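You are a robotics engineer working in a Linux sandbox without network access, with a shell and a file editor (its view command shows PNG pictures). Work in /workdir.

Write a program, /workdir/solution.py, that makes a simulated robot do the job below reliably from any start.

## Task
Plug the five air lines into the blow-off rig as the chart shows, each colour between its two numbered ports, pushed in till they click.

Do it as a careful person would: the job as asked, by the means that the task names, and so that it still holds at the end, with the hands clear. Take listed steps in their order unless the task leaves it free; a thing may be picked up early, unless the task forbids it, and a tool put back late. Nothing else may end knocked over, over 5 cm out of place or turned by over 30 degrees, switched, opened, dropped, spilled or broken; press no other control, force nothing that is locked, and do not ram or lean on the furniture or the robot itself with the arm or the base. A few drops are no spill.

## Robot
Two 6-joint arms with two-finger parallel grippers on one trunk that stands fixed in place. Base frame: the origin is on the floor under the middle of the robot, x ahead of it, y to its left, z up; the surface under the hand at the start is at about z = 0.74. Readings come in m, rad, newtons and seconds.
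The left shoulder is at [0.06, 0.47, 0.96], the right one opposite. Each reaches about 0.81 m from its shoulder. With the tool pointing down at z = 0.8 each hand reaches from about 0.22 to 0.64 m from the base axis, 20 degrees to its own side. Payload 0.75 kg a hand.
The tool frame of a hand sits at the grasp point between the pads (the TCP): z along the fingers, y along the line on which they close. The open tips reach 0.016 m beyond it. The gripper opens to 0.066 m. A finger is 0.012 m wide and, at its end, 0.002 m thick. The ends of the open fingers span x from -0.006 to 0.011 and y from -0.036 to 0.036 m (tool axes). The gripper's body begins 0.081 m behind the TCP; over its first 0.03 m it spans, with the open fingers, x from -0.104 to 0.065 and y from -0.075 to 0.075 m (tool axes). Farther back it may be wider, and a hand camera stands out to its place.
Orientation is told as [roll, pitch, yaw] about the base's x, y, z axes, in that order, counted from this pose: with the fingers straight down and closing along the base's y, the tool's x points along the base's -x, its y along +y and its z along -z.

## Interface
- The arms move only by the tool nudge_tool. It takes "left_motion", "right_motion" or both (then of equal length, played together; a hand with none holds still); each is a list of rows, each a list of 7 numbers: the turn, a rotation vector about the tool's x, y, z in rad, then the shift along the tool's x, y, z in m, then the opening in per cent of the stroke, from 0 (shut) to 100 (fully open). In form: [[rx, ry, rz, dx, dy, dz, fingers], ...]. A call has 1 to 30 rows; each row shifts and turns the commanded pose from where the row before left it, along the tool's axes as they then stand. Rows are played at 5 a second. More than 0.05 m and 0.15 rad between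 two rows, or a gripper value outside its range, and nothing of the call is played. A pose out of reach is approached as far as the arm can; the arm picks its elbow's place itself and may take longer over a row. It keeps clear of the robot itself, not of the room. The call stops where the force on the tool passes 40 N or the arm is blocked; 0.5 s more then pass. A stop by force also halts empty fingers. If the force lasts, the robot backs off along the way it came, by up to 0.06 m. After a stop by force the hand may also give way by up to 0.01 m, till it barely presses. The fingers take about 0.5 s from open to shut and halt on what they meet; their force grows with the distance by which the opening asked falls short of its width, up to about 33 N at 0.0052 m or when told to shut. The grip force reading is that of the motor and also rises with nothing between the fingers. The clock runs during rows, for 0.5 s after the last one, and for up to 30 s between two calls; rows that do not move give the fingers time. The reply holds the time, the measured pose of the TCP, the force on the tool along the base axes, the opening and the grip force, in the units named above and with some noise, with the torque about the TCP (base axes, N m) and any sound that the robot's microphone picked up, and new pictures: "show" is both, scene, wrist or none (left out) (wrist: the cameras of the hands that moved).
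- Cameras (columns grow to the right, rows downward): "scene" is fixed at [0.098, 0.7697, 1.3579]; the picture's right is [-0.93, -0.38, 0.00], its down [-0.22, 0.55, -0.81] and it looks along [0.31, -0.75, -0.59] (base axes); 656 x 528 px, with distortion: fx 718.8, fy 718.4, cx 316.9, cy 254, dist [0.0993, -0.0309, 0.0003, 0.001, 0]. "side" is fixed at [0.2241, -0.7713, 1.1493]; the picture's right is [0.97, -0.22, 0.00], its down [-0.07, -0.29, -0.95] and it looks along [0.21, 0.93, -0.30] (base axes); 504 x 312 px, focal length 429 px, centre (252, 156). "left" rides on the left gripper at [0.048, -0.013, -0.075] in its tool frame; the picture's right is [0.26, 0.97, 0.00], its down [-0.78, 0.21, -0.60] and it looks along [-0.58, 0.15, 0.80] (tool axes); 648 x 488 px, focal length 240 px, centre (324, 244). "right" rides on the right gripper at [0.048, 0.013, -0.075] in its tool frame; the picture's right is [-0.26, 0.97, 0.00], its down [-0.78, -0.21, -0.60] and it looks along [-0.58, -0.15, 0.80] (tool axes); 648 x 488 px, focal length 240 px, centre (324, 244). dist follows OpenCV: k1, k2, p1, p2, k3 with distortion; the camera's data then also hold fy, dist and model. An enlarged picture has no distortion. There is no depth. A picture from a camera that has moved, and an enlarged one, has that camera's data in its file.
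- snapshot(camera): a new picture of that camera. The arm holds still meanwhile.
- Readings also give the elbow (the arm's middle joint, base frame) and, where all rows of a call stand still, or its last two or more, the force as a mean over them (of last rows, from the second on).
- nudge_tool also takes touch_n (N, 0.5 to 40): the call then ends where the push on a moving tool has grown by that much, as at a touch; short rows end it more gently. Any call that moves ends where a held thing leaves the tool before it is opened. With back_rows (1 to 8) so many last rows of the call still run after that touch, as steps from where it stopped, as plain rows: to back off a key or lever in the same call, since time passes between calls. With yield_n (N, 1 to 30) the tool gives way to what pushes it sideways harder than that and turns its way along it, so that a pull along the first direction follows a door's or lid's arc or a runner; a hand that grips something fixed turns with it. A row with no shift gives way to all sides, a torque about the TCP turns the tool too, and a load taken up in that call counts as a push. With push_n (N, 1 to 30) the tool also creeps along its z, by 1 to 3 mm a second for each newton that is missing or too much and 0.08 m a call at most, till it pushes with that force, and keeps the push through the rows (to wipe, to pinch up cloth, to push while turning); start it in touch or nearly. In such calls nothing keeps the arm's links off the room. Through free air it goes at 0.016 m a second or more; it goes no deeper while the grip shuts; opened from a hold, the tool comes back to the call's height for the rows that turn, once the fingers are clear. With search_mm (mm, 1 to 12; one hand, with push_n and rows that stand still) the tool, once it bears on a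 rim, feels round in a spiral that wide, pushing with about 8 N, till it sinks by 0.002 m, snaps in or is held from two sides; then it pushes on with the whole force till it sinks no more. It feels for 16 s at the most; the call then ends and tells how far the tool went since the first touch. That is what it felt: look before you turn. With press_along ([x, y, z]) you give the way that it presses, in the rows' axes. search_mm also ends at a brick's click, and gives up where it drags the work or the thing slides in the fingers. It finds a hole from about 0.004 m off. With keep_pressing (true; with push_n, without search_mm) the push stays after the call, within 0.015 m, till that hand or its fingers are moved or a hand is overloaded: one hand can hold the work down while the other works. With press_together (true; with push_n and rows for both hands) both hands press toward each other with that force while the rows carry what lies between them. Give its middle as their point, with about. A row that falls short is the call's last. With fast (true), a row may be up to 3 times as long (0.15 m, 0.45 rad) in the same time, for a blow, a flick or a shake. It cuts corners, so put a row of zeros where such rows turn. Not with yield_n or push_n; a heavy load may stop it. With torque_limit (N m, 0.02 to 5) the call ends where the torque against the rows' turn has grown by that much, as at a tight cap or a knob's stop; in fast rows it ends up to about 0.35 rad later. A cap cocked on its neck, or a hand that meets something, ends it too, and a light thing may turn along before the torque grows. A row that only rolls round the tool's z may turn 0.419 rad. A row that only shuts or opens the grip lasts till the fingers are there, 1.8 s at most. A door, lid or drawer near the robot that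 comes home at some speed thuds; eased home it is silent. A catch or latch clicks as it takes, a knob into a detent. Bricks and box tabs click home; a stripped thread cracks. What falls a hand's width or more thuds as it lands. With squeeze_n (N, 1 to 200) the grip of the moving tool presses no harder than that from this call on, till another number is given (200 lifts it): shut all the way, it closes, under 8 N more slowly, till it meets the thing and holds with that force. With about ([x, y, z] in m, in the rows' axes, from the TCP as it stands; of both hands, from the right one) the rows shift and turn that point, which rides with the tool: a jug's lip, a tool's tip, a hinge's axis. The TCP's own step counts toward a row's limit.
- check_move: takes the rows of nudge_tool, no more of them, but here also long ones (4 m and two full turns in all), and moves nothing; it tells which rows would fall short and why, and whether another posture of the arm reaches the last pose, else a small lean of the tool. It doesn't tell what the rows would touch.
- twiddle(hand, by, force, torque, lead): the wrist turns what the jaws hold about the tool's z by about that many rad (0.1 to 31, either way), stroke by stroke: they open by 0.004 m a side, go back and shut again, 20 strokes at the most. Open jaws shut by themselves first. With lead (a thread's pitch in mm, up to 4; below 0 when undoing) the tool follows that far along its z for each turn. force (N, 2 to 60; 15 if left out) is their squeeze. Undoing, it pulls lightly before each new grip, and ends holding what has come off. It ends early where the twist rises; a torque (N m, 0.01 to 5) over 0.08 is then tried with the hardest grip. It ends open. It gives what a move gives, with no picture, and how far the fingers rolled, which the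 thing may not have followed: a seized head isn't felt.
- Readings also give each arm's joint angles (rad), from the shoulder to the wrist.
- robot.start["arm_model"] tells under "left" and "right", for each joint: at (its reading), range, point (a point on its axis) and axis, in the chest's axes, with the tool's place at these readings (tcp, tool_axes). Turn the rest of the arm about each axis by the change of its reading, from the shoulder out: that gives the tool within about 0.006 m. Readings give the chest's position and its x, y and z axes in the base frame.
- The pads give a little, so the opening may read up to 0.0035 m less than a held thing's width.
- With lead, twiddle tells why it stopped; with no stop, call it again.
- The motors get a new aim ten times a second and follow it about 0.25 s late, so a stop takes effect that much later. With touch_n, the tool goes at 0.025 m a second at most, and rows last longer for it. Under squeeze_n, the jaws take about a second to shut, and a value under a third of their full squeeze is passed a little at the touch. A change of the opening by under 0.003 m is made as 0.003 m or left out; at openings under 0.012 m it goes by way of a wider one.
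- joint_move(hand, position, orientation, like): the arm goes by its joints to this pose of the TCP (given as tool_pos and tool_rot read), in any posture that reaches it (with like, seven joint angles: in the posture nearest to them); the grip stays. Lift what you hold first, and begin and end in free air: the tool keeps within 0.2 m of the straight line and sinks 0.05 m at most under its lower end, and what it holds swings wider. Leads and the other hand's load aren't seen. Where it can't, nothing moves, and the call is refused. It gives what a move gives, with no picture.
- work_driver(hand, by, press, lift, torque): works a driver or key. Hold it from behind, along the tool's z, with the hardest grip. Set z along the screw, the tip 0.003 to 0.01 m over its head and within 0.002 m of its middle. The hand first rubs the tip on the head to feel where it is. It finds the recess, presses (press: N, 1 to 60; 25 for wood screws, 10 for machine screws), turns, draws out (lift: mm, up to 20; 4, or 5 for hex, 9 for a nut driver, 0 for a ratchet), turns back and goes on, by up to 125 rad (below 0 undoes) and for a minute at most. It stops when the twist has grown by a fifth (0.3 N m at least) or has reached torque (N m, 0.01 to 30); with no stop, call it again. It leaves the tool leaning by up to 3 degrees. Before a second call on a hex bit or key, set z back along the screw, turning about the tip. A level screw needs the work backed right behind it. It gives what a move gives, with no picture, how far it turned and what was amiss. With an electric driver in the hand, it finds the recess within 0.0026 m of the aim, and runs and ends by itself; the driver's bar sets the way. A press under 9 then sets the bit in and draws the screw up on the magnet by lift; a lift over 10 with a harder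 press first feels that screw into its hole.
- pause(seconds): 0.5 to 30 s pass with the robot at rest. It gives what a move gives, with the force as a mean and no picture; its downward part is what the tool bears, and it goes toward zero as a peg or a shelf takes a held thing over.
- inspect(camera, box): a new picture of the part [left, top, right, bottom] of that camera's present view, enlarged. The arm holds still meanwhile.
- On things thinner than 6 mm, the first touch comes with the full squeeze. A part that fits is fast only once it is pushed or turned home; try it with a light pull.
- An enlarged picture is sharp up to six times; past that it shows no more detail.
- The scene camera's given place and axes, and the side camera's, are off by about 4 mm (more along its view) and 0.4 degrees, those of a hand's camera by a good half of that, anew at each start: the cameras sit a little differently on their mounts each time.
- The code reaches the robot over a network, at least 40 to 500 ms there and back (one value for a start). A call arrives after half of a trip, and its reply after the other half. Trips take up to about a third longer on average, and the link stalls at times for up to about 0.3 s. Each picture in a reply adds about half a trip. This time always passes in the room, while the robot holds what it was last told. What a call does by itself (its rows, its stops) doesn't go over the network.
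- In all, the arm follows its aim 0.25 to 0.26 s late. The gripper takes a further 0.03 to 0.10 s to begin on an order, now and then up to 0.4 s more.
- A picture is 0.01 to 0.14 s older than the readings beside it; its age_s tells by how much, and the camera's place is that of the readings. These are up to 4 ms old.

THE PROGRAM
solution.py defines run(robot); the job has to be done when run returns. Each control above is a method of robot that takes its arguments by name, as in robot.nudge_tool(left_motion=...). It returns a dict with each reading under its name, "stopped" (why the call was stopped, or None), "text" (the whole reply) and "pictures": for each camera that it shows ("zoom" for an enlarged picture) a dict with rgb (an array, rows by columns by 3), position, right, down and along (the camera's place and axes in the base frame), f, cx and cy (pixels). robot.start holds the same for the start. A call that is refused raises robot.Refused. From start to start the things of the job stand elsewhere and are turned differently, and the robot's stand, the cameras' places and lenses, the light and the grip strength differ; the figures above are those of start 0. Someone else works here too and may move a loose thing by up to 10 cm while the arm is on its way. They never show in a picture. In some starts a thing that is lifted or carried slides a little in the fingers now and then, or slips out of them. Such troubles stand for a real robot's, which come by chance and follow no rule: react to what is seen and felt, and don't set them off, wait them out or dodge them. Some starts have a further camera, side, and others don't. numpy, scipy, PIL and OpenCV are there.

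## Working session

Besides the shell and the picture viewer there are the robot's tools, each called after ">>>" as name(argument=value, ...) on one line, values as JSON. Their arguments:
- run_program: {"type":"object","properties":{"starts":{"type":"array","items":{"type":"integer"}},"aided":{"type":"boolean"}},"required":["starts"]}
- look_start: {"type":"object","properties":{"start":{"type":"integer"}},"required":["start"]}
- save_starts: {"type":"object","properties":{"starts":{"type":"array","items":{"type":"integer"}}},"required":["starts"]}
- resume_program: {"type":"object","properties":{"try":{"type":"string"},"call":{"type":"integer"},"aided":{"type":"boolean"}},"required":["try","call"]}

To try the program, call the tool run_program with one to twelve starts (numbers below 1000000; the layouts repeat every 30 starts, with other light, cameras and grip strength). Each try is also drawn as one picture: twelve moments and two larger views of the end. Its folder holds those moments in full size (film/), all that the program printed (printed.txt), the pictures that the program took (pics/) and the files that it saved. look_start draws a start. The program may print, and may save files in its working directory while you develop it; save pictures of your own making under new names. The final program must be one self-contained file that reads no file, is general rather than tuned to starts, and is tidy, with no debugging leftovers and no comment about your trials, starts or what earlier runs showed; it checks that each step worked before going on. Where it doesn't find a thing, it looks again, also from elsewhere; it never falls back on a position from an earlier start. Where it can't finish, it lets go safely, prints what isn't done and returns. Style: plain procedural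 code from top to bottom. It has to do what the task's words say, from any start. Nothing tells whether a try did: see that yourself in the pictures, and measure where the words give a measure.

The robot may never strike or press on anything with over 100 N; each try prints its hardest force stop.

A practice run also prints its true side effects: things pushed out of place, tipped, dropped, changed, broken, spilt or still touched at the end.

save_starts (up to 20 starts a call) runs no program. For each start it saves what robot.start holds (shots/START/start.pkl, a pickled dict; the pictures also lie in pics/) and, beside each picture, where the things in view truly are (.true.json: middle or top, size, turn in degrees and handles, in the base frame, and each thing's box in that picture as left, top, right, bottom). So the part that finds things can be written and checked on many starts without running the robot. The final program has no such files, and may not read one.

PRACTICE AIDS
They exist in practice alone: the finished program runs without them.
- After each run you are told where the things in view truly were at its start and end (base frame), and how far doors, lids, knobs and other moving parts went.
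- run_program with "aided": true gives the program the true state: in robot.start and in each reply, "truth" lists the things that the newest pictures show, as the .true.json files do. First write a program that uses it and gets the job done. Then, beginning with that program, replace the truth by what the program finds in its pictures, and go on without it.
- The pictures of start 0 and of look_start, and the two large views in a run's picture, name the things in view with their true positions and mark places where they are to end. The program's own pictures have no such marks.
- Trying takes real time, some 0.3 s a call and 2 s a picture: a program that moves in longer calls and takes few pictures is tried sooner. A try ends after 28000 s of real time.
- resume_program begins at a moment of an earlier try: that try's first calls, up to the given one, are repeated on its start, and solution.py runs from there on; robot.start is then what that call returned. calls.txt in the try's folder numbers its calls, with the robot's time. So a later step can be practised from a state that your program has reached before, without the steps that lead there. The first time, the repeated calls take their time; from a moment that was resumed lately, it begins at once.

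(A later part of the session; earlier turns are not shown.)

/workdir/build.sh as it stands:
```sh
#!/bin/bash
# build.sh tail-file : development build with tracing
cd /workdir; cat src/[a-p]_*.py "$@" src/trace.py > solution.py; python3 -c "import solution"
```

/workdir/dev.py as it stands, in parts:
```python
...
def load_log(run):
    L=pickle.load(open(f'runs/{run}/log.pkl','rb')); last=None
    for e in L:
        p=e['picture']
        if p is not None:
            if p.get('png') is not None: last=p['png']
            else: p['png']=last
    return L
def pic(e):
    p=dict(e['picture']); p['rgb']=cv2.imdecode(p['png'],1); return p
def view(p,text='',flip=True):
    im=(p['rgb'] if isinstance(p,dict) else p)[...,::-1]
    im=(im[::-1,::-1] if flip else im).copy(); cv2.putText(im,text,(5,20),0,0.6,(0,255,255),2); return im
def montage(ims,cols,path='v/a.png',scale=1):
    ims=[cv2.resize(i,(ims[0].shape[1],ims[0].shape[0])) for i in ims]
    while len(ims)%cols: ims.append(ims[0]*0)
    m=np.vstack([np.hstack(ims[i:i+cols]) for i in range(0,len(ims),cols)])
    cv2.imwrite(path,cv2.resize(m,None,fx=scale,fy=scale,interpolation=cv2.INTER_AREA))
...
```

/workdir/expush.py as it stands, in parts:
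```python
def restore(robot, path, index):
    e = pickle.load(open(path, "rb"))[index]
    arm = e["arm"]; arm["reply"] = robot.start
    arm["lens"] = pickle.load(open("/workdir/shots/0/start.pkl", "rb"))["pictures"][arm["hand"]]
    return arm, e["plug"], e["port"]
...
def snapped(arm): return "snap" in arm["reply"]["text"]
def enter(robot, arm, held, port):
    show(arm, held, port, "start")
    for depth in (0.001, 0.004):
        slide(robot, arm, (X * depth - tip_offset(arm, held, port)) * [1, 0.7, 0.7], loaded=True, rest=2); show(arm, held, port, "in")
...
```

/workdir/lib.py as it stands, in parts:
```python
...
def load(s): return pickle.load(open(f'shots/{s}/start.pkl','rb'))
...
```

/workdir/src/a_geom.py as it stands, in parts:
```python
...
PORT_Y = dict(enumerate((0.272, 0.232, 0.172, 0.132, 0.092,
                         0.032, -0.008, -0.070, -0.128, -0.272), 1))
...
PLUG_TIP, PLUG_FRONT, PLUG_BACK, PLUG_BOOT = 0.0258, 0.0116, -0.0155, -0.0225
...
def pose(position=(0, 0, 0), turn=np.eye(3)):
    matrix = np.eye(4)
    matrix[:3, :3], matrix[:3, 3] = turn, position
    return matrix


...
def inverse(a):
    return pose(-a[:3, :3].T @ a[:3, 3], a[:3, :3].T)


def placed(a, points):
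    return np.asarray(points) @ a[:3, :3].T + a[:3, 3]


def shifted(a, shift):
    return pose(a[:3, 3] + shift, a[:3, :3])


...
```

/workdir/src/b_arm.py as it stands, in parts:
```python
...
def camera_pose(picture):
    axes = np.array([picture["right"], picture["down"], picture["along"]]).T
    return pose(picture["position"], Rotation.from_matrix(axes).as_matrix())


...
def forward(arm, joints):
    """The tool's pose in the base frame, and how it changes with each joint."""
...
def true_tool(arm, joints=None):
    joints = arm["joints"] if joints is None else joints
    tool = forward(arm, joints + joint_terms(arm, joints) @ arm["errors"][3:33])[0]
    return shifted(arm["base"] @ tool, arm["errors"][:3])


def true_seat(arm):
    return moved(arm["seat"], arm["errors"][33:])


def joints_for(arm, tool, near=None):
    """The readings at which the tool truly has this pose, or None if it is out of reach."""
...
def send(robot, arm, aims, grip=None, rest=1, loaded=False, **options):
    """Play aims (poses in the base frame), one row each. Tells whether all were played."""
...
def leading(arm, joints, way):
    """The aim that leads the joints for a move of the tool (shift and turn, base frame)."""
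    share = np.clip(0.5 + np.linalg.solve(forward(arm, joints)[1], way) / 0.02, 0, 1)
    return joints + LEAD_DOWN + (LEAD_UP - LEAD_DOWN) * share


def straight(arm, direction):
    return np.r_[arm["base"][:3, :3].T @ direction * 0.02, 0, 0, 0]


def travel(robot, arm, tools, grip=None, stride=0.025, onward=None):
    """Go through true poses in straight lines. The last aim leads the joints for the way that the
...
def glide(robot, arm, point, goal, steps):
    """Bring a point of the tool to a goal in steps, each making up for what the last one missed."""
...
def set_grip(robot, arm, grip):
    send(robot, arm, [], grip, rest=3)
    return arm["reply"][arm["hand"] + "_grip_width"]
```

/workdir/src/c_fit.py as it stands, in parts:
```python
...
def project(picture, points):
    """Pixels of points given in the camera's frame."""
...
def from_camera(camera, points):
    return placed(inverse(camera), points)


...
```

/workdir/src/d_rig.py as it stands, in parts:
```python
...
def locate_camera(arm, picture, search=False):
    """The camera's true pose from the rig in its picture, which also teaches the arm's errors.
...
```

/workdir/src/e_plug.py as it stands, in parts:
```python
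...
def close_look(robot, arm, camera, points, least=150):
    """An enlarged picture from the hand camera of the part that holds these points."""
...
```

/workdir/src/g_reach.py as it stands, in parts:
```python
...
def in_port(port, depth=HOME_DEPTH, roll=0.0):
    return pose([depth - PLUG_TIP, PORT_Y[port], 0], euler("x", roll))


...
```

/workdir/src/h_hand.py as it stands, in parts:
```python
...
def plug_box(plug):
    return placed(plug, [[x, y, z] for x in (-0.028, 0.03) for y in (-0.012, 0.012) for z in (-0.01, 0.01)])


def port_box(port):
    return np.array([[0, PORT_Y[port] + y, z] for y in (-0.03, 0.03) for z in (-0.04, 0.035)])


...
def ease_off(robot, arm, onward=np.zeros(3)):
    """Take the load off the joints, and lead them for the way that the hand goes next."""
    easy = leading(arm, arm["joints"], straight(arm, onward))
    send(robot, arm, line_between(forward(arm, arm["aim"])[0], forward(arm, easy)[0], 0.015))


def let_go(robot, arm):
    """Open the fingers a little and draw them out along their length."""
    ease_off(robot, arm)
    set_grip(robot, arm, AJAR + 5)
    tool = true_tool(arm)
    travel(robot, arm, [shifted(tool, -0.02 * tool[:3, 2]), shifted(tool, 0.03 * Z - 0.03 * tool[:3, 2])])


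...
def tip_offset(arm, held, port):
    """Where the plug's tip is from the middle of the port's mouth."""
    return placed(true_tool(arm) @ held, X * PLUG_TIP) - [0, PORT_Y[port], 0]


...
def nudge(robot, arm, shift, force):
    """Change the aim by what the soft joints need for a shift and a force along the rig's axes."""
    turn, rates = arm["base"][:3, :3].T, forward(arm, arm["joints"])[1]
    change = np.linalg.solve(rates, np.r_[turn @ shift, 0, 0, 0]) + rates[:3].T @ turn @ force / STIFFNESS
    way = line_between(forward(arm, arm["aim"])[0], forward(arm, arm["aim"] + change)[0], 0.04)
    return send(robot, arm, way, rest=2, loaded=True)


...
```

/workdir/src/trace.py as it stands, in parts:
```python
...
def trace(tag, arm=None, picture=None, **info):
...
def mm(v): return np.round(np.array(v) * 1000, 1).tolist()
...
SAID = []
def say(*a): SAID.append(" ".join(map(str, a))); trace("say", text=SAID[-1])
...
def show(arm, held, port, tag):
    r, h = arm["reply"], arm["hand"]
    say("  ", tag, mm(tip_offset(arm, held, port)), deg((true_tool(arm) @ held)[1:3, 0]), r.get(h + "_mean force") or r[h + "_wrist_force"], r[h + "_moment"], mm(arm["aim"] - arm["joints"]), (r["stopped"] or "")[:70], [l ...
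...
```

```bash
cd /workdir; grep -n "GRIP_AT\|^TILTS\|^AJAR\|^STIFF\|^LEAD" runs/012_start0/solution.py | head; sed -n '/^def grasp_pose/,/^def usual_hold/p;/^def pick/,/^def nudge/p' runs/012_start0/solution.py | grep -v "^$"; for r in 012_start0 012_start10 012_start15 014_start0 014_start6 014_start15 014_start18; do echo $r $(grep "^ width" runs/$r/say.txt | awk '{printf "%s/%s ", $2*1000,$3}' | cut -c1-150); done
```

```text
25:HOME_DEPTH, GRIP_AT = 0.014, -0.0065
27:TILTS = (10, 15, 20, 25, 30)
35:LEAD_UP = np.array([0.003, 0.007, 0.009, 0.004, 0.001, 0.004])
36:LEAD_DOWN = np.array([-0.003, -0.026, -0.005, -0.004, -0.005, -0.004])
38:STIFFNESS = np.array([140.0, 210.0, 400.0, 60.0, 145.0, 30.0])
578:    heel = np.r_[placed(plug, X * GRIP_AT)[:2], BENCH + 0.0003]
def grasp_pose(plug, tilt):
    """The tool's pose with the fingertips on the bench beside the coloured hexagon."""
    tool = hand_pose([0, 0, 0], tilt, heading(plug))
    heel = np.r_[placed(plug, X * GRIP_AT)[:2], BENCH + 0.0003]
    return shifted(tool, heel - placed(tool, FINGER_HEEL))
def carrying_pose(held, plug):
    """The tool's pose that gives a held plug this place and axis; the plug's roll is the hand's."""
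    axis = held[:3, 0]
    across = unit(Y - axis * axis[1])
    return plug @ inverse(pose(held[:3, 3], np.array([axis, across, np.cross(axis, across)]).T))
def port_pose(held, port, roll, depth=HOME_DEPTH):
    """The tool's pose that puts a held plug's tip so deep into a port."""
    return carrying_pose(held, pose([depth - PLUG_TIP, PORT_Y[port], 0], euler("x", roll)))
def strain(arm, tool):
    """How awkward a pose is: near the shoulder's stop, or with the elbow or the wrist straight."""
    joints = joints_for(arm, tool, EASY_JOINTS)
    if joints is None or joints[1] > arm["range"][1, 1] - 0.035 or joints[4] < 0.2:
        return np.inf
    return 2 * max(1.2 - joints[2], 0) + 4 * max(0.5 - joints[4], 0)
def best_roll(arm, held, port):
    """The strain and the hand's roll with which an arm best puts a held plug into a port."""
    return min((strain(arm, port_pose(held, port, -arm["side"] * roll)) + (roll / 40) ** 2,
                -arm["side"] * roll) for roll in (0, 15, 30, 40))
def port_strains(arms):
    """For each hand, tilt and port, the strain of plugging in."""
    table = {}
    for tilt in TILTS:
        held = inverse(grasp_pose(lying(0, 0, 0), tilt)) @ lying(0, 0, 0)
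        for arm in arms:
            for port in PORT_Y:
                table[arm["hand"], tilt, port] = best_roll(arm, held, port)[0] + (tilt / 15 - 1.3) ** 2
    return table
def direct_way(arms, strains, plug, port):
    """The least strain, arm and tilt with which one hand takes a plug to a port."""
    ways = [(np.inf, None, None)]
    for arm in arms:
        for tilt in TILTS:
            cost = strains[arm["hand"], tilt, port]
            if np.isfinite(cost):
                ways.append((cost + 0.3 * strain(arm, grasp_pose(plug, tilt)), arm, tilt))
    return min(ways, key=lambda way: way[0])
# ---------------------------------------------------------------- looking about
def snapshot(robot, arm):
    return robot.snapshot(camera=arm["hand"])["pictures"][arm["hand"]]
def across(arm, distance):
    """The y that lies so far to the arm's side of the robot's middle."""
    return arm["base"][1, 3] + arm["side"] * distance
def fly(robot, arm, tool, grip=100):
    """Go to a pose with the hand empty: up and back, across, and down."""
    here = true_tool(arm)
    way = [tool]
    if np.linalg.norm((here - tool)[:2, 3]) > 0.03:
        way = [shifted(end, [min(-0.04 - end[0, 3], 0), 0, max(0.06 - end[2, 3], 0)])
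               for end in (here, tool)] + way
    if not travel(robot, arm, way, grip, 0.04):
        raise Trouble("the hand was stopped on its way")
def lookout(arm, distance=0.3, back=0.0):
    return hand_pose([-0.145 - back, across(arm, distance), 0.15], 12)
def calibrate(robot, arm):
    """Learn an arm's errors by looking at the rig from several poses."""
    views = ((-0.12, 0.10, 0.05, 33, 0, -8), (-0.08, 0.03, 0.04, 25, -10, -15),
             (-0.12, 0.16, 0.06, 15, 20, 0), (-0.08, 0.24, 0.04, 22, -15, 0))
    seen, fingers = 0, False
    for x, y, z, tilt, yaw, roll in views * 2:
        view = hand_pose([x, across(arm, y), z], tilt, arm["side"] * yaw, arm["side"] * roll)
        travel(robot, arm, [view], 100, 0.04)
        picture = snapshot(robot, arm)
        fingers = fingers or locate_fingers(arm, picture)
        seen += locate_camera(arm, picture, search=seen < 2)[1]
        if seen == len(views):
            return
    raise Trouble("the %s hand does not see the rig" % arm["hand"])
# ---------------------------------------------------------------- handling one plug
def plug_box(plug, margin=0.0):
    return placed(plug, [[x, y, z] for x in (-0.028 - margin, 0.03 + margin)
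                         for y in (-0.012 - margin, 0.012 + margin) for z in (-0.01, 0.01)])
def look_at_held(robot, arm, held, port=None):
    """Measure how the plug sits in the hand and, before a port, where the hand is."""
    points = plug_box(true_tool(arm) @ held)
    if port:
        points = np.r_[points, [[0, PORT_Y[port] + y, z] for y in (-0.03, 0.03) for z in (-0.04, 0.035)]]
    picture = close_look(robot, arm, true_tool(arm) @ true_seat(arm), points)
    if port:
        locate_camera(arm, picture)
    image, doubt = channels(picture), spread_of(0.004, 0.001, 0.004, 0.02, 0.15, 0.2)
    fits = []
    for slip in (0, 0.003, -0.003, 0.006, -0.006):
        fits.append(fit_plug(picture, image, true_seat(arm), held @ pose(X * slip), held, doubt,
                             (2.5, 2, 1.5, 1, 0.7, 0.5, 0.4)))
        if fits[-1][1] > 0.58:
            break
    new, score = max(fits, key=lambda fit: fit[1])
    trace("held", arm, picture, camera=true_seat(arm), plug=new, score=score, before=held, port=port)
    say(" held", round(score, 2), mm(change_to(held, new)[:3]), deg(change_to(held, new)[3:]), [(int(e["count"]), round(e["share"], 2), mm(e["change"][:3])) for e in LOG[-2:-1] if e["tag"] == "rig"], "tip", mm(placed(true_tool(arm) @ new, X * PLUG_TIP) - [0, PORT_Y.get(port, 0), 0]), deg((true_tool(arm) @ new)[1:3, 0]))
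    return new, score
def pick(robot, arm, colour, plug, tilt):
def pick(robot, arm, colour, plug, tilt):
    """Take a lying plug by its coloured hexagon and lift it. Gives its pose in the hand."""
    """Take a lying plug by its coloured hexagon and lift it. Gives its pose in the hand."""
    fly(robot, arm, shifted(grasp_pose(plug, tilt), [0, 0, 0.04]), 60)
    fly(robot, arm, shifted(grasp_pose(plug, tilt), [0, 0, 0.04]), 60)
    picture = snapshot(robot, arm)
    picture = snapshot(robot, arm)
    camera = locate_camera(arm, picture)[0]
    camera = locate_camera(arm, picture)[0]
    image = channels(picture)
    image = channels(picture)
    fits = [fit_plug(picture, image, camera, shifted(plug, [dx, dy, 0]), plug, spread_of(0.01, 0.01, 0.0015, 0.05, 0.05, 0.1), (2.5, 2, 1.5, 1, 0.7)) for dx in (-0.005, 0, 0.005) for dy in (-0.008, -0.004, 0, 0.004, 0.008)]
    fits = [fit_plug(picture, image, camera, shifted(plug, [dx, dy, 0]), plug, spread_of(0.01, 0.01, 0.0015, 0.05, 0.05, 0.1), (2.5, 2, 1.5, 1, 0.7)) for dx in (-0.005, 0, 0.005) for dy in (-0.008, -0.004, 0, 0.004, 0.008)]
    new, score = max(fits, key=lambda f: f[1])
    new, score = max(fits, key=lambda f: f[1])
    trace("lying", arm, picture, camera=camera, plug=new, score=score, colour=colour, before=plug)
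    trace("lying", arm, picture, camera=camera, plug=new, score=score, colour=colour, before=plug)
    say(" lying", round(score, 2), mm(change_to(plug, new)[:3]), deg(change_to(plug, new)[3:]))
    say(" lying", round(score, 2), mm(change_to(plug, new)[:3]), deg(change_to(plug, new)[3:]))
    if score < 0.3:
    if score < 0.3:
        raise Trouble("the plug is not where it was seen")
        raise Trouble("the plug is not where it was seen")
    plug = new
    plug = new
    grasp = grasp_pose(plug, tilt)
    grasp = grasp_pose(plug, tilt)
    travel(robot, arm, [shifted(grasp, [0, 0, 0.018])], 42)
    travel(robot, arm, [shifted(grasp, [0, 0, 0.018])], 42)
    glide(robot, arm, FINGER_HEEL, placed(grasp, FINGER_HEEL), 3)
    glide(robot, arm, FINGER_HEEL, placed(grasp, FINGER_HEEL), 3)
    say(" at grasp", mm(change_to(grasp, true_tool(arm))[:3]), deg(change_to(grasp, true_tool(arm))[3:]), arm["reply"][arm["hand"] + "_wrist_force"])
    say(" at grasp", mm(change_to(grasp, true_tool(arm))[:3]), deg(change_to(grasp, true_tool(arm))[3:]), arm["reply"][arm["hand"] + "_wrist_force"])
    held = inverse(true_tool(arm)) @ plug
    held = inverse(true_tool(arm)) @ plug
    held[1, 3] = 0
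    held[1, 3] = 0
    width = set_grip(robot, arm, 0)
    width = set_grip(robot, arm, 0)
    say(" width", width, arm["reply"][arm["hand"] + "_grip_force"])
    say(" width", width, arm["reply"][arm["hand"] + "_grip_force"])
    if not 0.0105 < width < 0.0175:
    if not 0.0105 < width < 0.0175:
        raise Trouble("the fingers missed the plug")
        raise Trouble("the fingers missed the plug")
    if not travel(robot, arm, [shifted(true_tool(arm), [0, 0, 0.06])]):
    if not travel(robot, arm, [shifted(true_tool(arm), [0, 0, 0.06])]):
        raise Trouble("the plug slipped while it was lifted")
        raise Trouble("the plug slipped while it was lifted")
    held, score = look_at_held(robot, arm, held)
    held, score = look_at_held(robot, arm, held)
    if score < 0.3:
    if score < 0.3:
        raise Trouble("the plug sits badly in the hand")
        raise Trouble("the plug sits badly in the hand")
    return held
    return held
def let_go(robot, arm):
def let_go(robot, arm):
    """Ease off, open the fingers a little and draw them out along their length."""
    """Ease off, open the fingers a little and draw them out along their length."""
    easy = arm["joints"] + (LEAD_UP + LEAD_DOWN) / 2
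    easy = arm["joints"] + (LEAD_UP + LEAD_DOWN) / 2
    send(robot, arm, line_between(forward(arm, arm["aim"])[0], forward(arm, easy)[0], 0.015))
    send(robot, arm, line_between(forward(arm, arm["aim"])[0], forward(arm, easy)[0], 0.015))
    set_grip(robot, arm, 45)
    set_grip(robot, arm, 45)
    tool = true_tool(arm)
    tool = true_tool(arm)
    travel(robot, arm, [shifted(tool, -0.02 * tool[:3, 2]), shifted(tool, 0.025 * Z - 0.03 * tool[:3, 2])])
    travel(robot, arm, [shifted(tool, -0.02 * tool[:3, 2]), shifted(tool, 0.025 * Z - 0.03 * tool[:3, 2])])
def lay_down(robot, arm, held, spot):
def lay_down(robot, arm, held, spot):
    tool = carrying_pose(held, spot)
    tool = carrying_pose(held, spot)
    tool = shifted(tool, Z * max(BENCH + 0.001 - placed(tool, FINGER_HEEL)[2], 0.001))
    tool = shifted(tool, Z * max(BENCH + 0.001 - placed(tool, FINGER_HEEL)[2], 0.001))
    if not travel(robot, arm, [shifted(tool, 0.06 * Z), shifted(tool, 0.015 * Z)]):
    if not travel(robot, arm, [shifted(tool, 0.06 * Z), shifted(tool, 0.015 * Z)]):
        raise Trouble("the plug slipped while it was carried")
        raise Trouble("the plug slipped while it was carried")
    glide(robot, arm, FINGER_HEEL, placed(tool, FINGER_HEEL), 2)
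    glide(robot, arm, FINGER_HEEL, placed(tool, FINGER_HEEL), 2)
    let_go(robot, arm)
    let_go(robot, arm)
def tip_offset(arm, held, port):
def tip_offset(arm, held, port):
    """Where the plug's tip is from the middle of the port's mouth."""
    """Where the plug's tip is from the middle of the port's mouth."""
    return placed(true_tool(arm) @ held, X * PLUG_TIP) - [0, PORT_Y[port], 0]
    return placed(true_tool(arm) @ held, X * PLUG_TIP) - [0, PORT_Y[port], 0]
def line_up(robot, arm, held, port):
def line_up(robot, arm, held, port):
    """Bring the tip just before the port, looking on the way. Gives the plug's pose in the hand."""
    """Bring the tip just before the port, looking on the way. Gives the plug's pose in the hand."""
    cost, roll = best_roll(arm, held, port)
    cost, roll = best_roll(arm, held, port)
    if not np.isfinite(cost):
    if not np.isfinite(cost):
        raise Trouble("the port is out of reach as the plug sits")
        raise Trouble("the port is out of reach as the plug sits")
    way = [shifted(port_pose(held, port, roll, -0.05), 0.025 * Z), port_pose(held, port, roll, -0.022)]
    way = [shifted(port_pose(held, port, roll, -0.05), 0.025 * Z), port_pose(held, port, roll, -0.022)]
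    if not travel(robot, arm, way, onward=X):
    if not travel(robot, arm, way, onward=X):
        raise Trouble("the plug slipped while it was carried")
        raise Trouble("the plug slipped while it was carried")
    say(" roll", roll, round(cost, 2), np.round(arm["joints"], 2).tolist())
    say(" roll", roll, round(cost, 2), np.round(arm["joints"], 2).tolist())
    for depth, steps in ((-0.01, 2), (-0.003, 2)):
    for depth, steps in ((-0.01, 2), (-0.003, 2)):
        held, score = look_at_held(robot, arm, held, port)
        held, score = look_at_held(robot, arm, held, port)
        if not glide(robot, arm, placed(held, X * PLUG_TIP), np.array([depth, PORT_Y[port], 0]), steps):
        if not glide(robot, arm, placed(held, X * PLUG_TIP), np.array([depth, PORT_Y[port], 0]), steps):
            raise Trouble("the plug slipped before the port")
            raise Trouble("the plug slipped before the port")
    return look_at_held(robot, arm, held, port)[0]
    return look_at_held(robot, arm, held, port)[0]
def nudge(robot, arm, shift, force):
def nudge(robot, arm, shift, force):
    """Change the aim by what the soft joints need for a shift and a force along the rig's axes."""
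    turn, rates = arm["base"][:3, :3].T, forward(arm, arm["joints"])[1]
    change = np.linalg.solve(rates, np.r_[turn @ shift, 0, 0, 0]) + rates[:3].T @ turn @ force / STIFFNESS
    way = line_between(forward(arm, arm["aim"])[0], forward(arm, arm["aim"] + change)[0], 0.04)
    return send(robot, arm, way, rest=2, loaded=True)
def push_home(robot, arm, held, port):
    """Push the plug straight in, a little harder each time. Tells whether it clicked."""
    def show(tag):
        r, h = arm["reply"], arm["hand"]
        say("  ", tag, mm(tip_offset(arm, held, port)), deg((true_tool(arm) @ held)[1:3, 0]), r.get(h + "_mean force"), r[h + "_moment"], mm(arm["aim"] - arm["joints"]), (r["stopped"] or "")[:70], [l for l in r["text"].split("\n") if l.startswith("heard")])
    show("start")
    for depth in (0.001, 0.004):
        miss = X * depth - tip_offset(arm, held, port)
        slide(robot, arm, miss * [1, 0.7, 0.7], loaded=True, rest=2)
        show("in")
    for step in range(14):
        aside = tip_offset(arm, held, port) * [0, 1, 1]
        moving = nudge(robot, arm, 0.0007 * X - 0.7 * aside, 2.5 * X - 800 * aside)
        show(step)
        if "snap" in arm["reply"]["text"]:
            return True
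        if not moving:
            break
    return False
def survey(robot, arms, last, rig):
    found = {}
    for arm in sorted(arms, key=lambda a: a is not last):
        for distance in ((0.04, 0.3) if arm is last else (None,)):
            if distance: fly(robot, arm, lookout(arm, distance))
            reply = robot.snapshot(camera=arm["hand"]); picture = reply["pictures"][arm["hand"]]
            camera, ok = locate_camera(arm, picture)
            trace("survey", arm, picture, camera=camera, truth=reply["truth"], ok=ok, rig=rig)
            for t in reply["truth"]:
                if t["name"].endswith("plug"): found[tuple(np.round(t["centre"], 2))] = t
    plugs = []
    for t in found.values():
        plug = inverse(rig) @ pose(t["centre"], euler("z", t["yaw"] - 90)) @ pose(-0.0015 * X)
        if plug[2, 3] < -0.015 and all(np.linalg.norm((plug - p)[:3, 3]) > 0.008 for _, p in plugs):
            plugs.append((t["name"].split()[0], lying(*plug[:2, 3], heading(plug))))
    return plugs
def clearance(spot, others, done):
    points = placed(spot, np.outer(np.linspace(-0.025, 0.025, 5), X))[:, :2]
    things = [placed(p, np.outer(np.linspace(-0.14, 0.025, 18), X))[:, :2] for p in others] + [np.c_[np.linspace(-0.18, 0, 18), [PORT_Y[k]] * 18] for k in done]
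    return min([np.linalg.norm(points[:, None] - t, axis=2).min() for t in things] + [0.05])
def relay(arms, strains, plug, port, others, done):
    best = (np.inf,)
    for arm in arms:
        for tilt in (20, 25, 15, 30, 10):
            first = strain(arm, grasp_pose(plug, tilt))
            if not np.isfinite(first): continue
            other = [a for a in arms if a is not arm]
            spots = [lying(x - rig_x, arm["base"][1, 3] + y, yaw) for rig_x in [-arm["base"][0, 3]] for x in (0.37, 0.40, 0.43) for y in (-0.06, -0.03, 0, 0.03, 0.06) for yaw in (-20, 0, 20) if x - rig_x < -0.06]
            spots = sorted(((40 * max(0.035 - clearance(s, others, done), 0) + 3 * np.linalg.norm((s - plug)[:2, 3]) + abs(heading(s) - 10 * arm["side"] * -1) / 100, i, s) for i, s in enumerate(spots)))
            for c, _, spot in spots:
                if c > best[0]: break
                c += 0.3 * (first + strain(arm, grasp_pose(spot, tilt)))
                if c < best[0]:
                    c += direct_way(other, strains, spot, port)[0]
                    if c < best[0]: best = (c, arm, tilt, spot)
            break
    return best
def choose(arms, strains, plugs, done):
    options = []
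    for colour, plug in plugs:
        ports = [k for k in CHART[colour] if k not in done]
        mates = [p for c, p in plugs if c == colour and p is not plug]
        for port in ports:
            cost, arm, tilt = direct_way(arms, strains, plug, port)
            others = [p for c, p in plugs if p is not plug]
            lane = sum(np.clip((0.035 - abs(p[1, 3] - PORT_Y[port])) / 0.015, 0, 1) for p in others)
            extra = 1.5 * lane
            if mates and len(ports) == 2:
                side = from_camera(plug, mates[0][:3, 3])[1] < 0
                extra += 6 * abs(plug[1, 3] - PORT_Y[port]) + 2 * (side != (port == min(ports)))
            options.append([min(cost, 3.5) + extra, cost, colour, plug, port, arm, tilt, others])
    _, cost, colour, plug, port, arm, tilt, others = min(options, key=lambda o: o[0])
    if cost > 3.5:
        way = relay(arms, strains, plug, port, others, done)
        if way[0] + 2 < cost: return colour, plug, port, way[1], way[2], way[3]
    return colour, plug, port, arm, tilt, None
def job(robot):
    start = robot.start
    arms = [new_arm(start, h) for h in ("left", "right")]
    rig, score = search_rig([start["pictures"][c] for c in ("scene", "side") if c in start["pictures"]])
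    say(rig[:3, 3], score)
    for arm in arms: arm["base"] = inverse(rig); take_readings(arm, start); arm["aim"] = arm["joints"]
    for arm in arms: fly(robot, arm, lookout(arm))
    for arm in arms:
        calibrate(robot, arm); fly(robot, arm, lookout(arm))
    strains = port_strains(arms)
    done, last = set(), arms[1]
    for turn in range(18):
        plugs = survey(robot, arms, last, rig)
        if len(done) == 10 or not plugs: break
        colour, plug, port, arm, tilt, spot = choose(arms, strains, plugs, done)
        if arm is None: say("no way", colour, port); break
        say("==", turn, colour, port, arm["hand"], tilt, mm(plug[:2, 3]), int(heading(plug)), "relay to %s" % (mm(spot[:2, 3]) + [int(heading(spot))]) if spot is not None else "", "t", arm["reply"]["time"])
        last = arm
        try:
            held = pick(robot, arm, colour, plug, tilt)
            if spot is not None:
                lay_down(robot, arm, held, spot); continue
            held = line_up(robot, arm, held, port)
            clicked = push_home(robot, arm, held, port)
            look_at_held(robot, arm, held, port)
            let_go(robot, arm); done.add(port)
            say("RESULT", port, arm["hand"], clicked)
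        except Trouble as trouble:
            say("TROUBLE", trouble)
            let_go(robot, arm)
def run(robot):
    try: job(robot)
    finally:
        dump()
        open("say.txt", "w").write("\n".join(SAID))
        print("\n".join(l for l in SAID if l.startswith(("TROUBLE", "no way")) or l.endswith("False")))
import pickle, time
np.set_printoptions(precision=4, suppress=True, linewidth=170)
LOG = []
def trace(tag, arm=None, picture=None, **info):
    if picture is not None:
        picture = {k: v for k, v in picture.items() if k != "rgb"} | {"png": cv2.imencode(".png", picture["rgb"])[1] if not LOG or not any(e["picture"] is not None and e["picture"].get("id") is picture["rgb"] for e in LOG[-8:]) else None, "id": picture["rgb"]}
    if arm is not None:
        arm = {k: (v.copy() if isinstance(v, np.ndarray) else v) for k, v in arm.items() if k not in ("lens", "reply")} | {"text": arm["reply"]["text"], "time": arm["reply"].get("time")}
        if tag == "send": arm = {k: arm[k] for k in ("hand", "joints", "aim", "text", "time", "grip")}
    LOG.append(dict(tag=tag, arm=arm, picture=picture, **info))
    for e in LOG[-10:-9]:
        if e["picture"]: e["picture"].pop("id", None)
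def dump():
    for e in LOG:
        if e["picture"]: e["picture"].pop("id", None)
    pickle.dump(LOG, open("log.pkl", "wb"))
def mm(v): return np.round(np.array(v) * 1000, 1).tolist()
def deg(v): return np.round(np.degrees(v), 1).tolist()
SAID = []
def say(*a): SAID.append(" ".join(map(str, a))); trace("say", text=SAID[-1])
012_start0 14.9/33.0 15/33.2 14.6/32.6 15/32.6 14.9/33.4 15/33.1 15/32.4 14.8/32.8 15/32.6 14.9/33.4
012_start10 15/32.9 15/32.9 0/25.8 15/33.3 15/32.3 15/33.0 15/33.0 0/26.0 0/25.8 9.9/32.9 15/33.0 15/33.0 14.6/32.7 0/26.0 0/26.0 0/26.4 0/25.7 0/25.3
012_start15 14.8/33.0 14.8/32.7 14.8/33.0 14.8/33.8 14.8/33.3 14.8/33.2 14.8/33.2 14.8/33.0 0/25.8 0/25.6 0/25.5 0/26.1 0/25.5 0/25.8 0/25.9 0/26.0 0/26.1 0/25.9
014_start0 15/33.1 14.6/33.3 14.9/33.2 14.9/33.2 15/33.2 14.9/33.2 15/32.7 14.6/32.8 14.6/33.4 14.9/32.7 14.9/33.2 14.6/33.1 14.9/32.6 15/33.2 14.6/33.5 14.9/32.
014_start6 14.8/33.2 14.8/33.0 15/32.7 15/33.2 14.8/33.0 14.6/32.9 14.8/33.0 14.8/33.3 14.8/32.8 14.8/32.8 15/32.6 14.8/32.6 15/32.9 14.8/32.9 14.8/33.3 15/33.1
014_start15 14.8/33.1 14.8/32.9 15.2/33.2 14.8/33.0 14.8/33.1 14.8/33.6 14.8/32.8 14.8/32.7 14.8/32.0 14.8/32.4 14.8/32.6 14.8/32.8 14.8/33.1 14.8/32.9 14.8/32.8
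014_start18 14.6/29.7 14.9/28.5 14.9/28.9 14.9/28.7 14.9/28.6 14.9/29.2 14.9/29.1 15.2/29.0 14.9/29.0 14.9/28.8 16.4/26.2 14.9/29.0 14.9/29.5 14.9/28.8 14.9/28.8
```

```bash
cd /workdir; cat > exp6.py <<'E'

def side_zoom(robot, arm, port, tag):
    p = pickle.load(open("/workdir/shots/0/start.pkl", "rb"))["pictures"]["side"]
    c = project(p, from_camera(camera_pose(p), placed(inverse(arm["base"]), np.array([-0.025, PORT_Y[port], 0.005]))))
    box = [int(c[0] - 32), int(c[1] - 20), int(c[0] + 32), int(c[1] + 20)]
    trace("side", arm, robot.inspect(camera="side", box=box)["pictures"]["zoom"], text=tag)
def hand_zoom(robot, arm, port, tag):
    picture = close_look(robot, arm, true_tool(arm) @ true_seat(arm), np.r_[plug_box(in_port(port, 0.008)), port_box(port)])
    locate_camera(arm, picture); trace("side", arm, picture, text=tag)
def behind_hold(held):
    a, b = from_camera(held, np.array([[-0.003, 0, 0.016], [-0.029, 0, -0.047]]))
    edge = a + (b - a) * (-a[2] / (b - a)[2])
    return held @ pose(X * (edge[0] - PLUG_BACK))
def from_behind(robot, arm, held, port, look=False, top=30):
    enter(robot, arm, held, port)
    for push in np.arange(2.5, 15.1, 2.5):
        aside = tip_offset(arm, held, port) * [0, 1, 1]
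        nudge(robot, arm, 0.0007 * X - 0.7 * aside, 2.5 * X - 800 * aside); show(arm, held, port, push)
        if tip_offset(arm, held, port)[0] > 0.0075: break
    depth = tip_offset(arm, held, port)[0] - 0.0005
    ease_off(robot, arm); set_grip(robot, arm, 40)
    if look: side_zoom(robot, arm, port, "released")
    pusher = behind_hold(held); tip = placed(pusher, X * PLUG_TIP)
    travel(robot, arm, [shifted(true_tool(arm), -tip_offset(arm, pusher, port) + (depth - 0.009) * X)], stride=0.01, onward=X); show(arm, pusher, port, "back")
    hand_zoom(robot, arm, port, "back")
    glide(robot, arm, tip, np.array([depth - 0.005, PORT_Y[port], 0]), 2); show(arm, pusher, port, "near")
    set_grip(robot, arm, 14); say(" gap", arm["reply"][arm["hand"] + "_grip_width"])
    glide(robot, arm, tip, np.array([depth, PORT_Y[port], 0]), 2); show(arm, pusher, port, "touch")
    if look: side_zoom(robot, arm, port, "touch"); hand_zoom(robot, arm, port, "touch")
    ds = []
    for push in np.arange(2.5, top + 0.1, 2.5):
        aside = tip_offset(arm, pusher, port) * [0, 1, 1]
        ok = nudge(robot, arm, 0.0007 * X - 0.7 * aside, 2.5 * X - 800 * aside); show(arm, pusher, port, push)
        ds.append(mm(tip_offset(arm, pusher, port))[0])
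        if snapped(arm) or not ok: break
    result = snapped(arm), float(push), ok, ds
    if look: side_zoom(robot, arm, port, "end"); hand_zoom(robot, arm, port, "end")
    return result
def job(robot):
    arm, held, port = restore(robot, "/workdir/runs/014_start0/log.pkl", 66)
    say("R", from_behind(robot, arm, held, port, True)); print(SAID[-1])
    let_go(robot, arm)
E
./build.sh expush.py exp6.py; head -3 runs/014_start0/calls.txt | cut -c1-200
```

```text
1 13.8 s nudge_tool
2 16.6 s nudge_tool
3 18.9 s nudge_tool
```

>>> resume_program(try="014_start0", call=46)

```text
start 0: the program ran to its end; ended at 140 s after 36 calls; force stops 0; side effects: none; picture: runs/021_start0/film.png
truly, at the start (base frame, m): green air line middle [0.302, 0.312, 0.743]; green air plug middle [0.425, 0.311, 0.747], turned 78.0 degrees; green air plug middle [0.415, 0.264, 0.747], turned 78.0 degrees; blue air line middle [0.321, 0.208, 0.743]; blue air plug middle [0.444, 0.201, 0.747], turned 76.0 degrees; blue air plug middle [0.432, 0.155, 0.747], turned 76.0 degrees; yellow air line middle [0.342, 0.015, 0.743]; yellow air plug middle [0.428, 0.103, 0.747], turned 129.0 degrees; yellow air plug middle [0.453, 0.063, 0.747], turned 125.0 degrees; red air line middle [0.348, -0.113, 0.743]; red air plug middle [0.429, -0.02, 0.747], turned 124.0 degrees; red air plug middle [0.459, -0.059, 0.747], turned 127.0 degrees; black air line middle [0.305, -0.088, 0.745]; black air plug middle [0.422, -0.127, 0.747], turned 61.0 degrees; black air plug middle [0.398, -0.169, 0.747], turned 59.0 degrees; bored steel block middle [0.342, -0.335, 0.758], turned -87.0 degrees
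truly, at the end (base frame, m): green air line middle [0.38, 0.157, 0.751]; green air plug middle [0.428, 0.309, 0.747], turned 140.0 degrees; green air plug middle [0.524, 0.09, 0.779], turned 89.0 degrees; blue air line middle [0.321, 0.208, 0.743]; blue air plug middle [0.444, 0.201, 0.747], turned 76.0 degrees; blue air plug middle [0.432, 0.155, 0.747], turned 76.0 degrees; yellow air line middle [0.342, 0.015, 0.743]; yellow air plug middle [0.428, 0.103, 0.747], turned 129.0 degrees; yellow air plug middle [0.453, 0.063, 0.747], turned 125.0 degrees; red air line middle [0.348, -0.113, 0.743]; red air plug middle [0.429, -0.02, 0.747], turned 124.0 degrees; red air plug middle [0.459, -0.059, 0.747], turned 127.0 degrees; black air line middle [0.305, -0.088, 0.745]; black air plug middle [0.422, -0.127, 0.747], turned 61.0 degrees; black air plug middle [0.398, -0.169, 0.747], turned 59.0 degrees; air line chart middle [0.734, 0.06, 0.873], turned -91.0 degrees
R (False, 30.0, True, [14.6, 15.3, 16.3, 19.4, 20.3, 20.4, 21.1, 21.3, 21.4, 22.9, 30.7, 35.0])
```

```bash
cd /workdir; cut -c1-120 runs/021_start0/say.txt; python3 -c "
from dev import *
L=load_log('021_start0'); montage([view(pic(e),e['text'],flip=pic(e)['rgb'].shape[1]>600) for e in L if e['tag']=='side'],3,scale=0.9)"
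```

```text
   start [-2.7, -0.5, 0.2] [-0.3, 0.2] [-15.1, 11.9, 1.7] [-0.22, -0.28, -0.02] [-4.0, 0.3, 0.9, 5.6, -0.3, 1.0]  []
   in [1.1, -0.5, 0.1] [-0.2, 0.2] [-15.01, 12.2, 2.25] [-0.21, -0.27, -0.03] [-4.2, -0.2, 1.7, 4.6, 0.8, -0.2]  []
   in [3.4, 0.1, -0.1] [-0.1, 0.2] [-15.0, 12.12, 2.41] [-0.16, -0.25, 0.0] [-5.2, 0.9, -0.8, 7.2, 0.6, -3.2]  []
   2.5 [4.3, 0.1, -0.4] [-0.2, 0.2] [-17.11, 12.06, 1.36] [-0.28, -0.11, -0.06] [-11.2, -3.1, 1.3, 5.2, -5.5, -2.7]  []
   5.0 [4.8, 0.2, -0.4] [-0.2, -0.0] [-19.14, 11.01, 0.85] [-0.19, -0.19, -0.17] [-16.1, -6.0, 1.0, -4.2, -11.0, 0.5]  [
   7.5 [5.9, -0.2, -0.3] [-0.2, -0.0] [-19.52, 9.12, 1.11] [0.27, 0.3, -0.1] [-21.8, -10.4, 2.6, -8.3, -15.1, 0.8]  []
   10.0 [7.3, 0.0, 0.1] [-0.4, 0.3] [-14.19, 2.93, -0.24] [0.24, 0.45, -0.06] [-28.0, -10.5, -4.2, -10.3, -8.3, 4.3]  []
   12.5 [8.4, -0.1, 0.5] [-0.5, 0.4] [-20.96, 6.06, -0.8] [0.04, 0.13, -0.16] [-33.9, -11.8, -4.0, -14.6, -11.4, 6.9]  [
   back [-1.9, 3.3, -21.5] [-0.4, -1.0] [13.3, -11.6, -6.8] [0.09, -0.03, -0.04] [-0.6, -31.0, 14.0, 7.4, -5.9, -2.2]  [
   near [2.0, -0.9, -0.2] [-0.3, -1.5] [-3.1, 0.6, -7.6] [-0.22, -0.24, 0.0] [-4.2, -29.7, -2.3, 6.4, -1.7, -5.1]  []
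 gap 0.0098
   touch [8.5, -1.3, 6.6] [-0.3, -0.9] [-3.0, 1.6, -1.3] [0.29, 0.21, 0.09] [-6.5, -13.4, 9.5, 8.6, -10.0, -8.7]  []
   2.5 [14.6, 1.8, 7.0] [-0.1, -0.1] [1.52, -2.52, 2.82] [-0.28, -0.2, 0.03] [-7.2, 8.4, 9.2, 3.6, 3.1, -2.7]  []
   5.0 [15.3, 1.8, 3.2] [-0.0, -0.2] [-15.68, 11.71, 10.88] [0.04, -0.04, -0.05] [-9.2, 22.9, 13.8, 8.4, -8.3, -6.4]  []
   7.5 [16.3, 1.3, -0.4] [-0.1, -0.2] [-14.61, 10.99, 12.44] [0.22, 0.29, 0.03] [-9.5, 25.3, 13.9, 6.9, -10.9, -3.2]  []
   10.0 [19.4, 1.4, 1.6] [-0.0, -0.1] [-14.95, 11.05, 11.25] [0.12, 0.14, 0.0] [-7.2, 24.5, 12.2, -1.7, -10.3, 4.1]  []
   12.5 [20.3, 1.3, 1.3] [0.2, 0.1] [-21.09, 15.91, 13.82] [-0.23, -0.01, -0.03] [-11.0, 28.6, 7.8, 4.9, -11.9, -6.2]  [
   15.0 [20.4, 0.8, 0.7] [0.2, 0.0] [-20.32, 12.67, 15.94] [0.31, 0.47, -0.07] [-13.9, 31.5, 4.6, 1.0, -17.0, -4.2]  []
   17.5 [21.1, -0.1, -0.1] [0.2, 0.0] [-27.78, 18.47, 16.98] [-0.03, 0.05, -0.07] [-18.0, 30.8, 2.5, -3.8, -17.2, -2.7] 
   20.0 [21.3, -0.8, -0.4] [-0.2, -0.1] [-26.73, 14.18, 16.54] [0.4, 0.56, -0.05] [-25.0, 27.3, 4.4, -11.0, -23.4, 4.2] 
   22.5 [21.4, -1.0, -0.5] [-0.2, -0.1] [-25.23, 10.53, 16.11] [0.25, 0.69, 0.04] [-34.9, 24.3, 3.3, -15.6, -25.0, 1.7] 
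   25.0 [22.9, -1.0, 0.0] [-0.3, 0.2] [-25.74, 8.23, 13.93] [0.14, 0.65, 0.02] [-44.6, 20.7, 3.5, -16.5, -23.5, 0.0]  []
   27.5 [30.7, 0.5, 4.1] [0.1, 1.2] [-24.68, 5.34, 12.14] [-0.01, 0.46, 0.02] [-45.4, 19.2, 10.1, -18.1, -11.6, -2.5]  [
   30.0 [35.0, 1.4, 5.3] [0.3, 1.8] [-18.99, 0.75, 15.09] [-0.47, 0.13, -0.04] [-45.0, 33.4, 6.4, -19.0, -0.4, -1.1]  []
R (False, 30.0, True, [14.6, 15.3, 16.3, 19.4, 20.3, 20.4, 21.1, 21.3, 21.4, 22.9, 30.7, 35.0])
```

View /workdir/v/a.png

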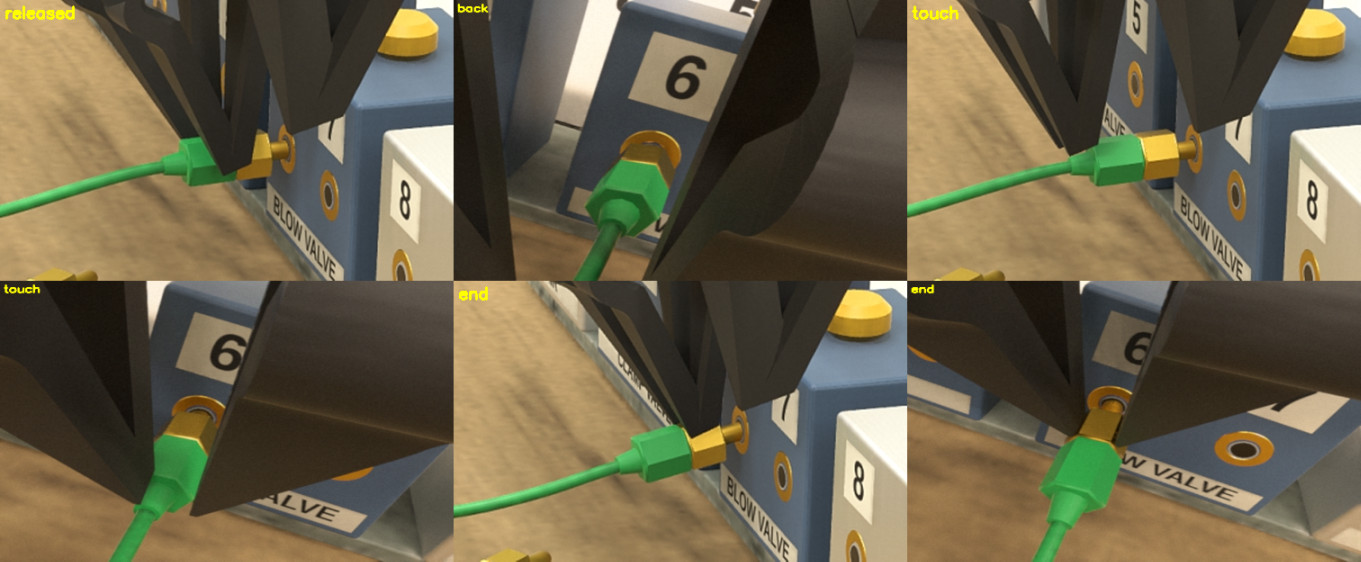

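```bash
cd /workdir; python3 - <<'E'
s=open('exp6.py').read()
s=s.replace('''    enter(robot, arm, held, port)
    for push in np.arange(2.5, 15.1''','''    enter(robot, arm, held, port); lead = arm["aim"] - arm["joints"]
    for push in np.arange(2.5, 15.1''')
s=s.replace('''    travel(robot, arm, [shifted(true_tool(arm), -tip_offset(arm, pusher, port) + (depth - 0.009) * X)], stride=0.01, onward=X); show(arm, pusher, port, "back")
    hand_zoom(robot, arm, port, "back")
    glide(robot, arm, tip, np.array([depth - 0.005, PORT_Y[port], 0]), 2); show(arm, pusher, port, "near")
''','''    goal = joints_for(arm, shifted(true_tool(arm), -tip_offset(arm, pusher, port) + (depth - 0.013) * X + 0.002 * Z))
    aims = [leading(arm, arm["joints"] + (goal - arm["joints"]) * t, straight(arm, -X)) for t in np.linspace(0, 1, 5)]
    send(robot, arm, [forward(arm, a)[0] for a in aims], loaded=True); show(arm, pusher, port, "back")
    send(robot, arm, [forward(arm, arm["joints"] + lead)[0]], loaded=True); show(arm, pusher, port, "led")
    hand_zoom(robot, arm, port, "back")
    for d in (0.009, 0.006, 0.004):
        glide(robot, arm, tip, np.array([depth - d, PORT_Y[port], 0]), 1); show(arm, pusher, port, "near")
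''')
open('exp6.py','w').write(s)
E
./build.sh expush.py exp6.py
```

```text
(no output)
```

>>> resume_program(try="014_start0", call=46)

```text
start 0: the program ran to its end; ended at 133 s after 32 calls; force stops 0; side effects: none; picture: runs/022_start0/film.png
truly, at the start (base frame, m): green air line middle [0.302, 0.312, 0.743]; green air plug middle [0.425, 0.311, 0.747], turned 78.0 degrees; green air plug middle [0.415, 0.264, 0.747], turned 78.0 degrees; blue air line middle [0.321, 0.208, 0.743]; blue air plug middle [0.444, 0.201, 0.747], turned 76.0 degrees; blue air plug middle [0.432, 0.155, 0.747], turned 76.0 degrees; yellow air line middle [0.342, 0.015, 0.743]; yellow air plug middle [0.428, 0.103, 0.747], turned 129.0 degrees; yellow air plug middle [0.453, 0.063, 0.747], turned 125.0 degrees; red air line middle [0.348, -0.113, 0.743]; red air plug middle [0.429, -0.02, 0.747], turned 124.0 degrees; red air plug middle [0.459, -0.059, 0.747], turned 127.0 degrees; black air line middle [0.305, -0.088, 0.745]; black air plug middle [0.422, -0.127, 0.747], turned 61.0 degrees; black air plug middle [0.398, -0.169, 0.747], turned 59.0 degrees; bored steel block middle [0.342, -0.335, 0.758], turned -87.0 degrees
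truly, at the end (base frame, m): green air line middle [0.385, 0.155, 0.753]; green air plug middle [0.428, 0.309, 0.747], turned 141.0 degrees; green air plug middle [0.531, 0.09, 0.78], turned 89.0 degrees; blue air line middle [0.321, 0.208, 0.743]; blue air plug middle [0.444, 0.201, 0.747], turned 76.0 degrees; blue air plug middle [0.432, 0.155, 0.747], turned 76.0 degrees; yellow air line middle [0.342, 0.015, 0.743]; yellow air plug middle [0.428, 0.103, 0.747], turned 129.0 degrees; yellow air plug middle [0.453, 0.063, 0.747], turned 125.0 degrees; red air line middle [0.348, -0.113, 0.743]; red air plug middle [0.429, -0.02, 0.747], turned 124.0 degrees; red air plug middle [0.459, -0.059, 0.747], turned 127.0 degrees; black air line middle [0.305, -0.088, 0.745]; black air plug middle [0.422, -0.127, 0.747], turned 61.0 degrees; black air plug middle [0.398, -0.169, 0.747], turned 59.0 degrees; bored steel block middle [0.342, -0.335, 0.758], turned -87.0 degrees
R (True, 17.5, True, [7.9, 8.5, 9.0, 9.9, 10.9, 11.3, 15.0])
```

```bash
cd /workdir; tail -n +8 runs/022_start0/say.txt | cut -c1-118; python3 -c "
from dev import *
L=load_log('022_start0'); montage([view(pic(e),e['text'],flip=pic(e)['rgb'].shape[1]>600) for e in L if e['tag']=='side'],3,scale=0.8)"
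```

```text
   back [-5.8, -0.1, -4.7] [-0.7, 0.4] [14.7, -12.8, -5.5] [0.26, 0.33, 0.03] [1.0, -41.5, 15.8, 4.5, -5.6, 5.2]  []
   led [-5.9, 0.0, -4.7] [-0.7, 0.3] [-13.0, 11.9, 1.8] [-0.27, -0.18, -0.02] [-3.2, 0.8, 0.6, -0.6, -1.5, 4.0]  []
   near [-1.5, -0.2, -0.3] [-0.6, 0.4] [-13.7, 11.6, 2.3] [-0.21, -0.28, -0.04] [-4.4, -0.0, 0.4, 3.6, 0.5, -2.1]  []
   near [1.5, -0.8, 0.5] [-0.8, 0.4] [-13.7, 11.6, 2.7] [-0.24, -0.26, -0.06] [-5.3, -0.5, 3.3, 2.7, -1.9, 0.0]  []
   near [3.7, -0.2, 0.0] [-0.7, 0.4] [-13.4, 11.4, 2.3] [-0.23, -0.23, -0.06] [-5.3, -1.3, 5.1, 2.5, -2.8, 0.1]  []
 gap 0.0098
   touch [7.2, 0.2, 0.0] [-0.6, 0.4] [-14.0, 11.9, 2.1] [-0.15, -0.26, -0.02] [-4.8, -0.5, 3.6, 3.4, -2.3, -2.0]  []
   2.5 [7.9, 0.8, 0.3] [-0.4, 0.5] [-16.03, 12.57, 2.5] [-0.29, -0.18, -0.03] [-12.0, -0.8, 1.5, 7.2, -6.8, -10.6]  []
   5.0 [8.5, -0.4, -1.3] [-0.5, 0.2] [-20.5, 13.35, 2.42] [-0.19, -0.23, -0.08] [-16.3, -7.6, 8.1, -0.4, -17.0, -6.9] 
   7.5 [9.0, -1.0, -1.0] [-0.8, 0.2] [-14.33, 4.83, 1.53] [0.0, -0.02, -0.03] [-23.4, -12.6, 5.3, -9.5, -15.7, 0.9]  [
   10.0 [9.9, -0.1, -0.9] [-0.9, 0.3] [-13.96, 1.82, 0.81] [-0.06, 0.2, 0.02] [-31.4, -16.4, 2.1, -14.9, -14.6, 3.0]  
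   12.5 [10.9, -0.4, -0.4] [-0.9, 0.5] [-11.02, -3.04, 0.96] [0.13, 0.4, -0.02] [-38.8, -20.7, 0.4, -15.5, -14.7, -0.3
   15.0 [11.3, -0.4, -0.2] [-1.2, 0.5] [-18.71, 0.93, -0.5] [0.02, 0.0, -0.2] [-46.4, -22.6, -2.1, -19.6, -16.5, 4.5] 
   17.5 [15.0, 1.9, 1.5] [-1.1, 1.0] [-22.35, 3.8, -1.09] [-0.18, 0.16, -0.14] [-49.9, -23.8, -1.7, -14.5, -17.6, 2.1]
R (True, 17.5, True, [7.9, 8.5, 9.0, 9.9, 10.9, 11.3, 15.0])
```

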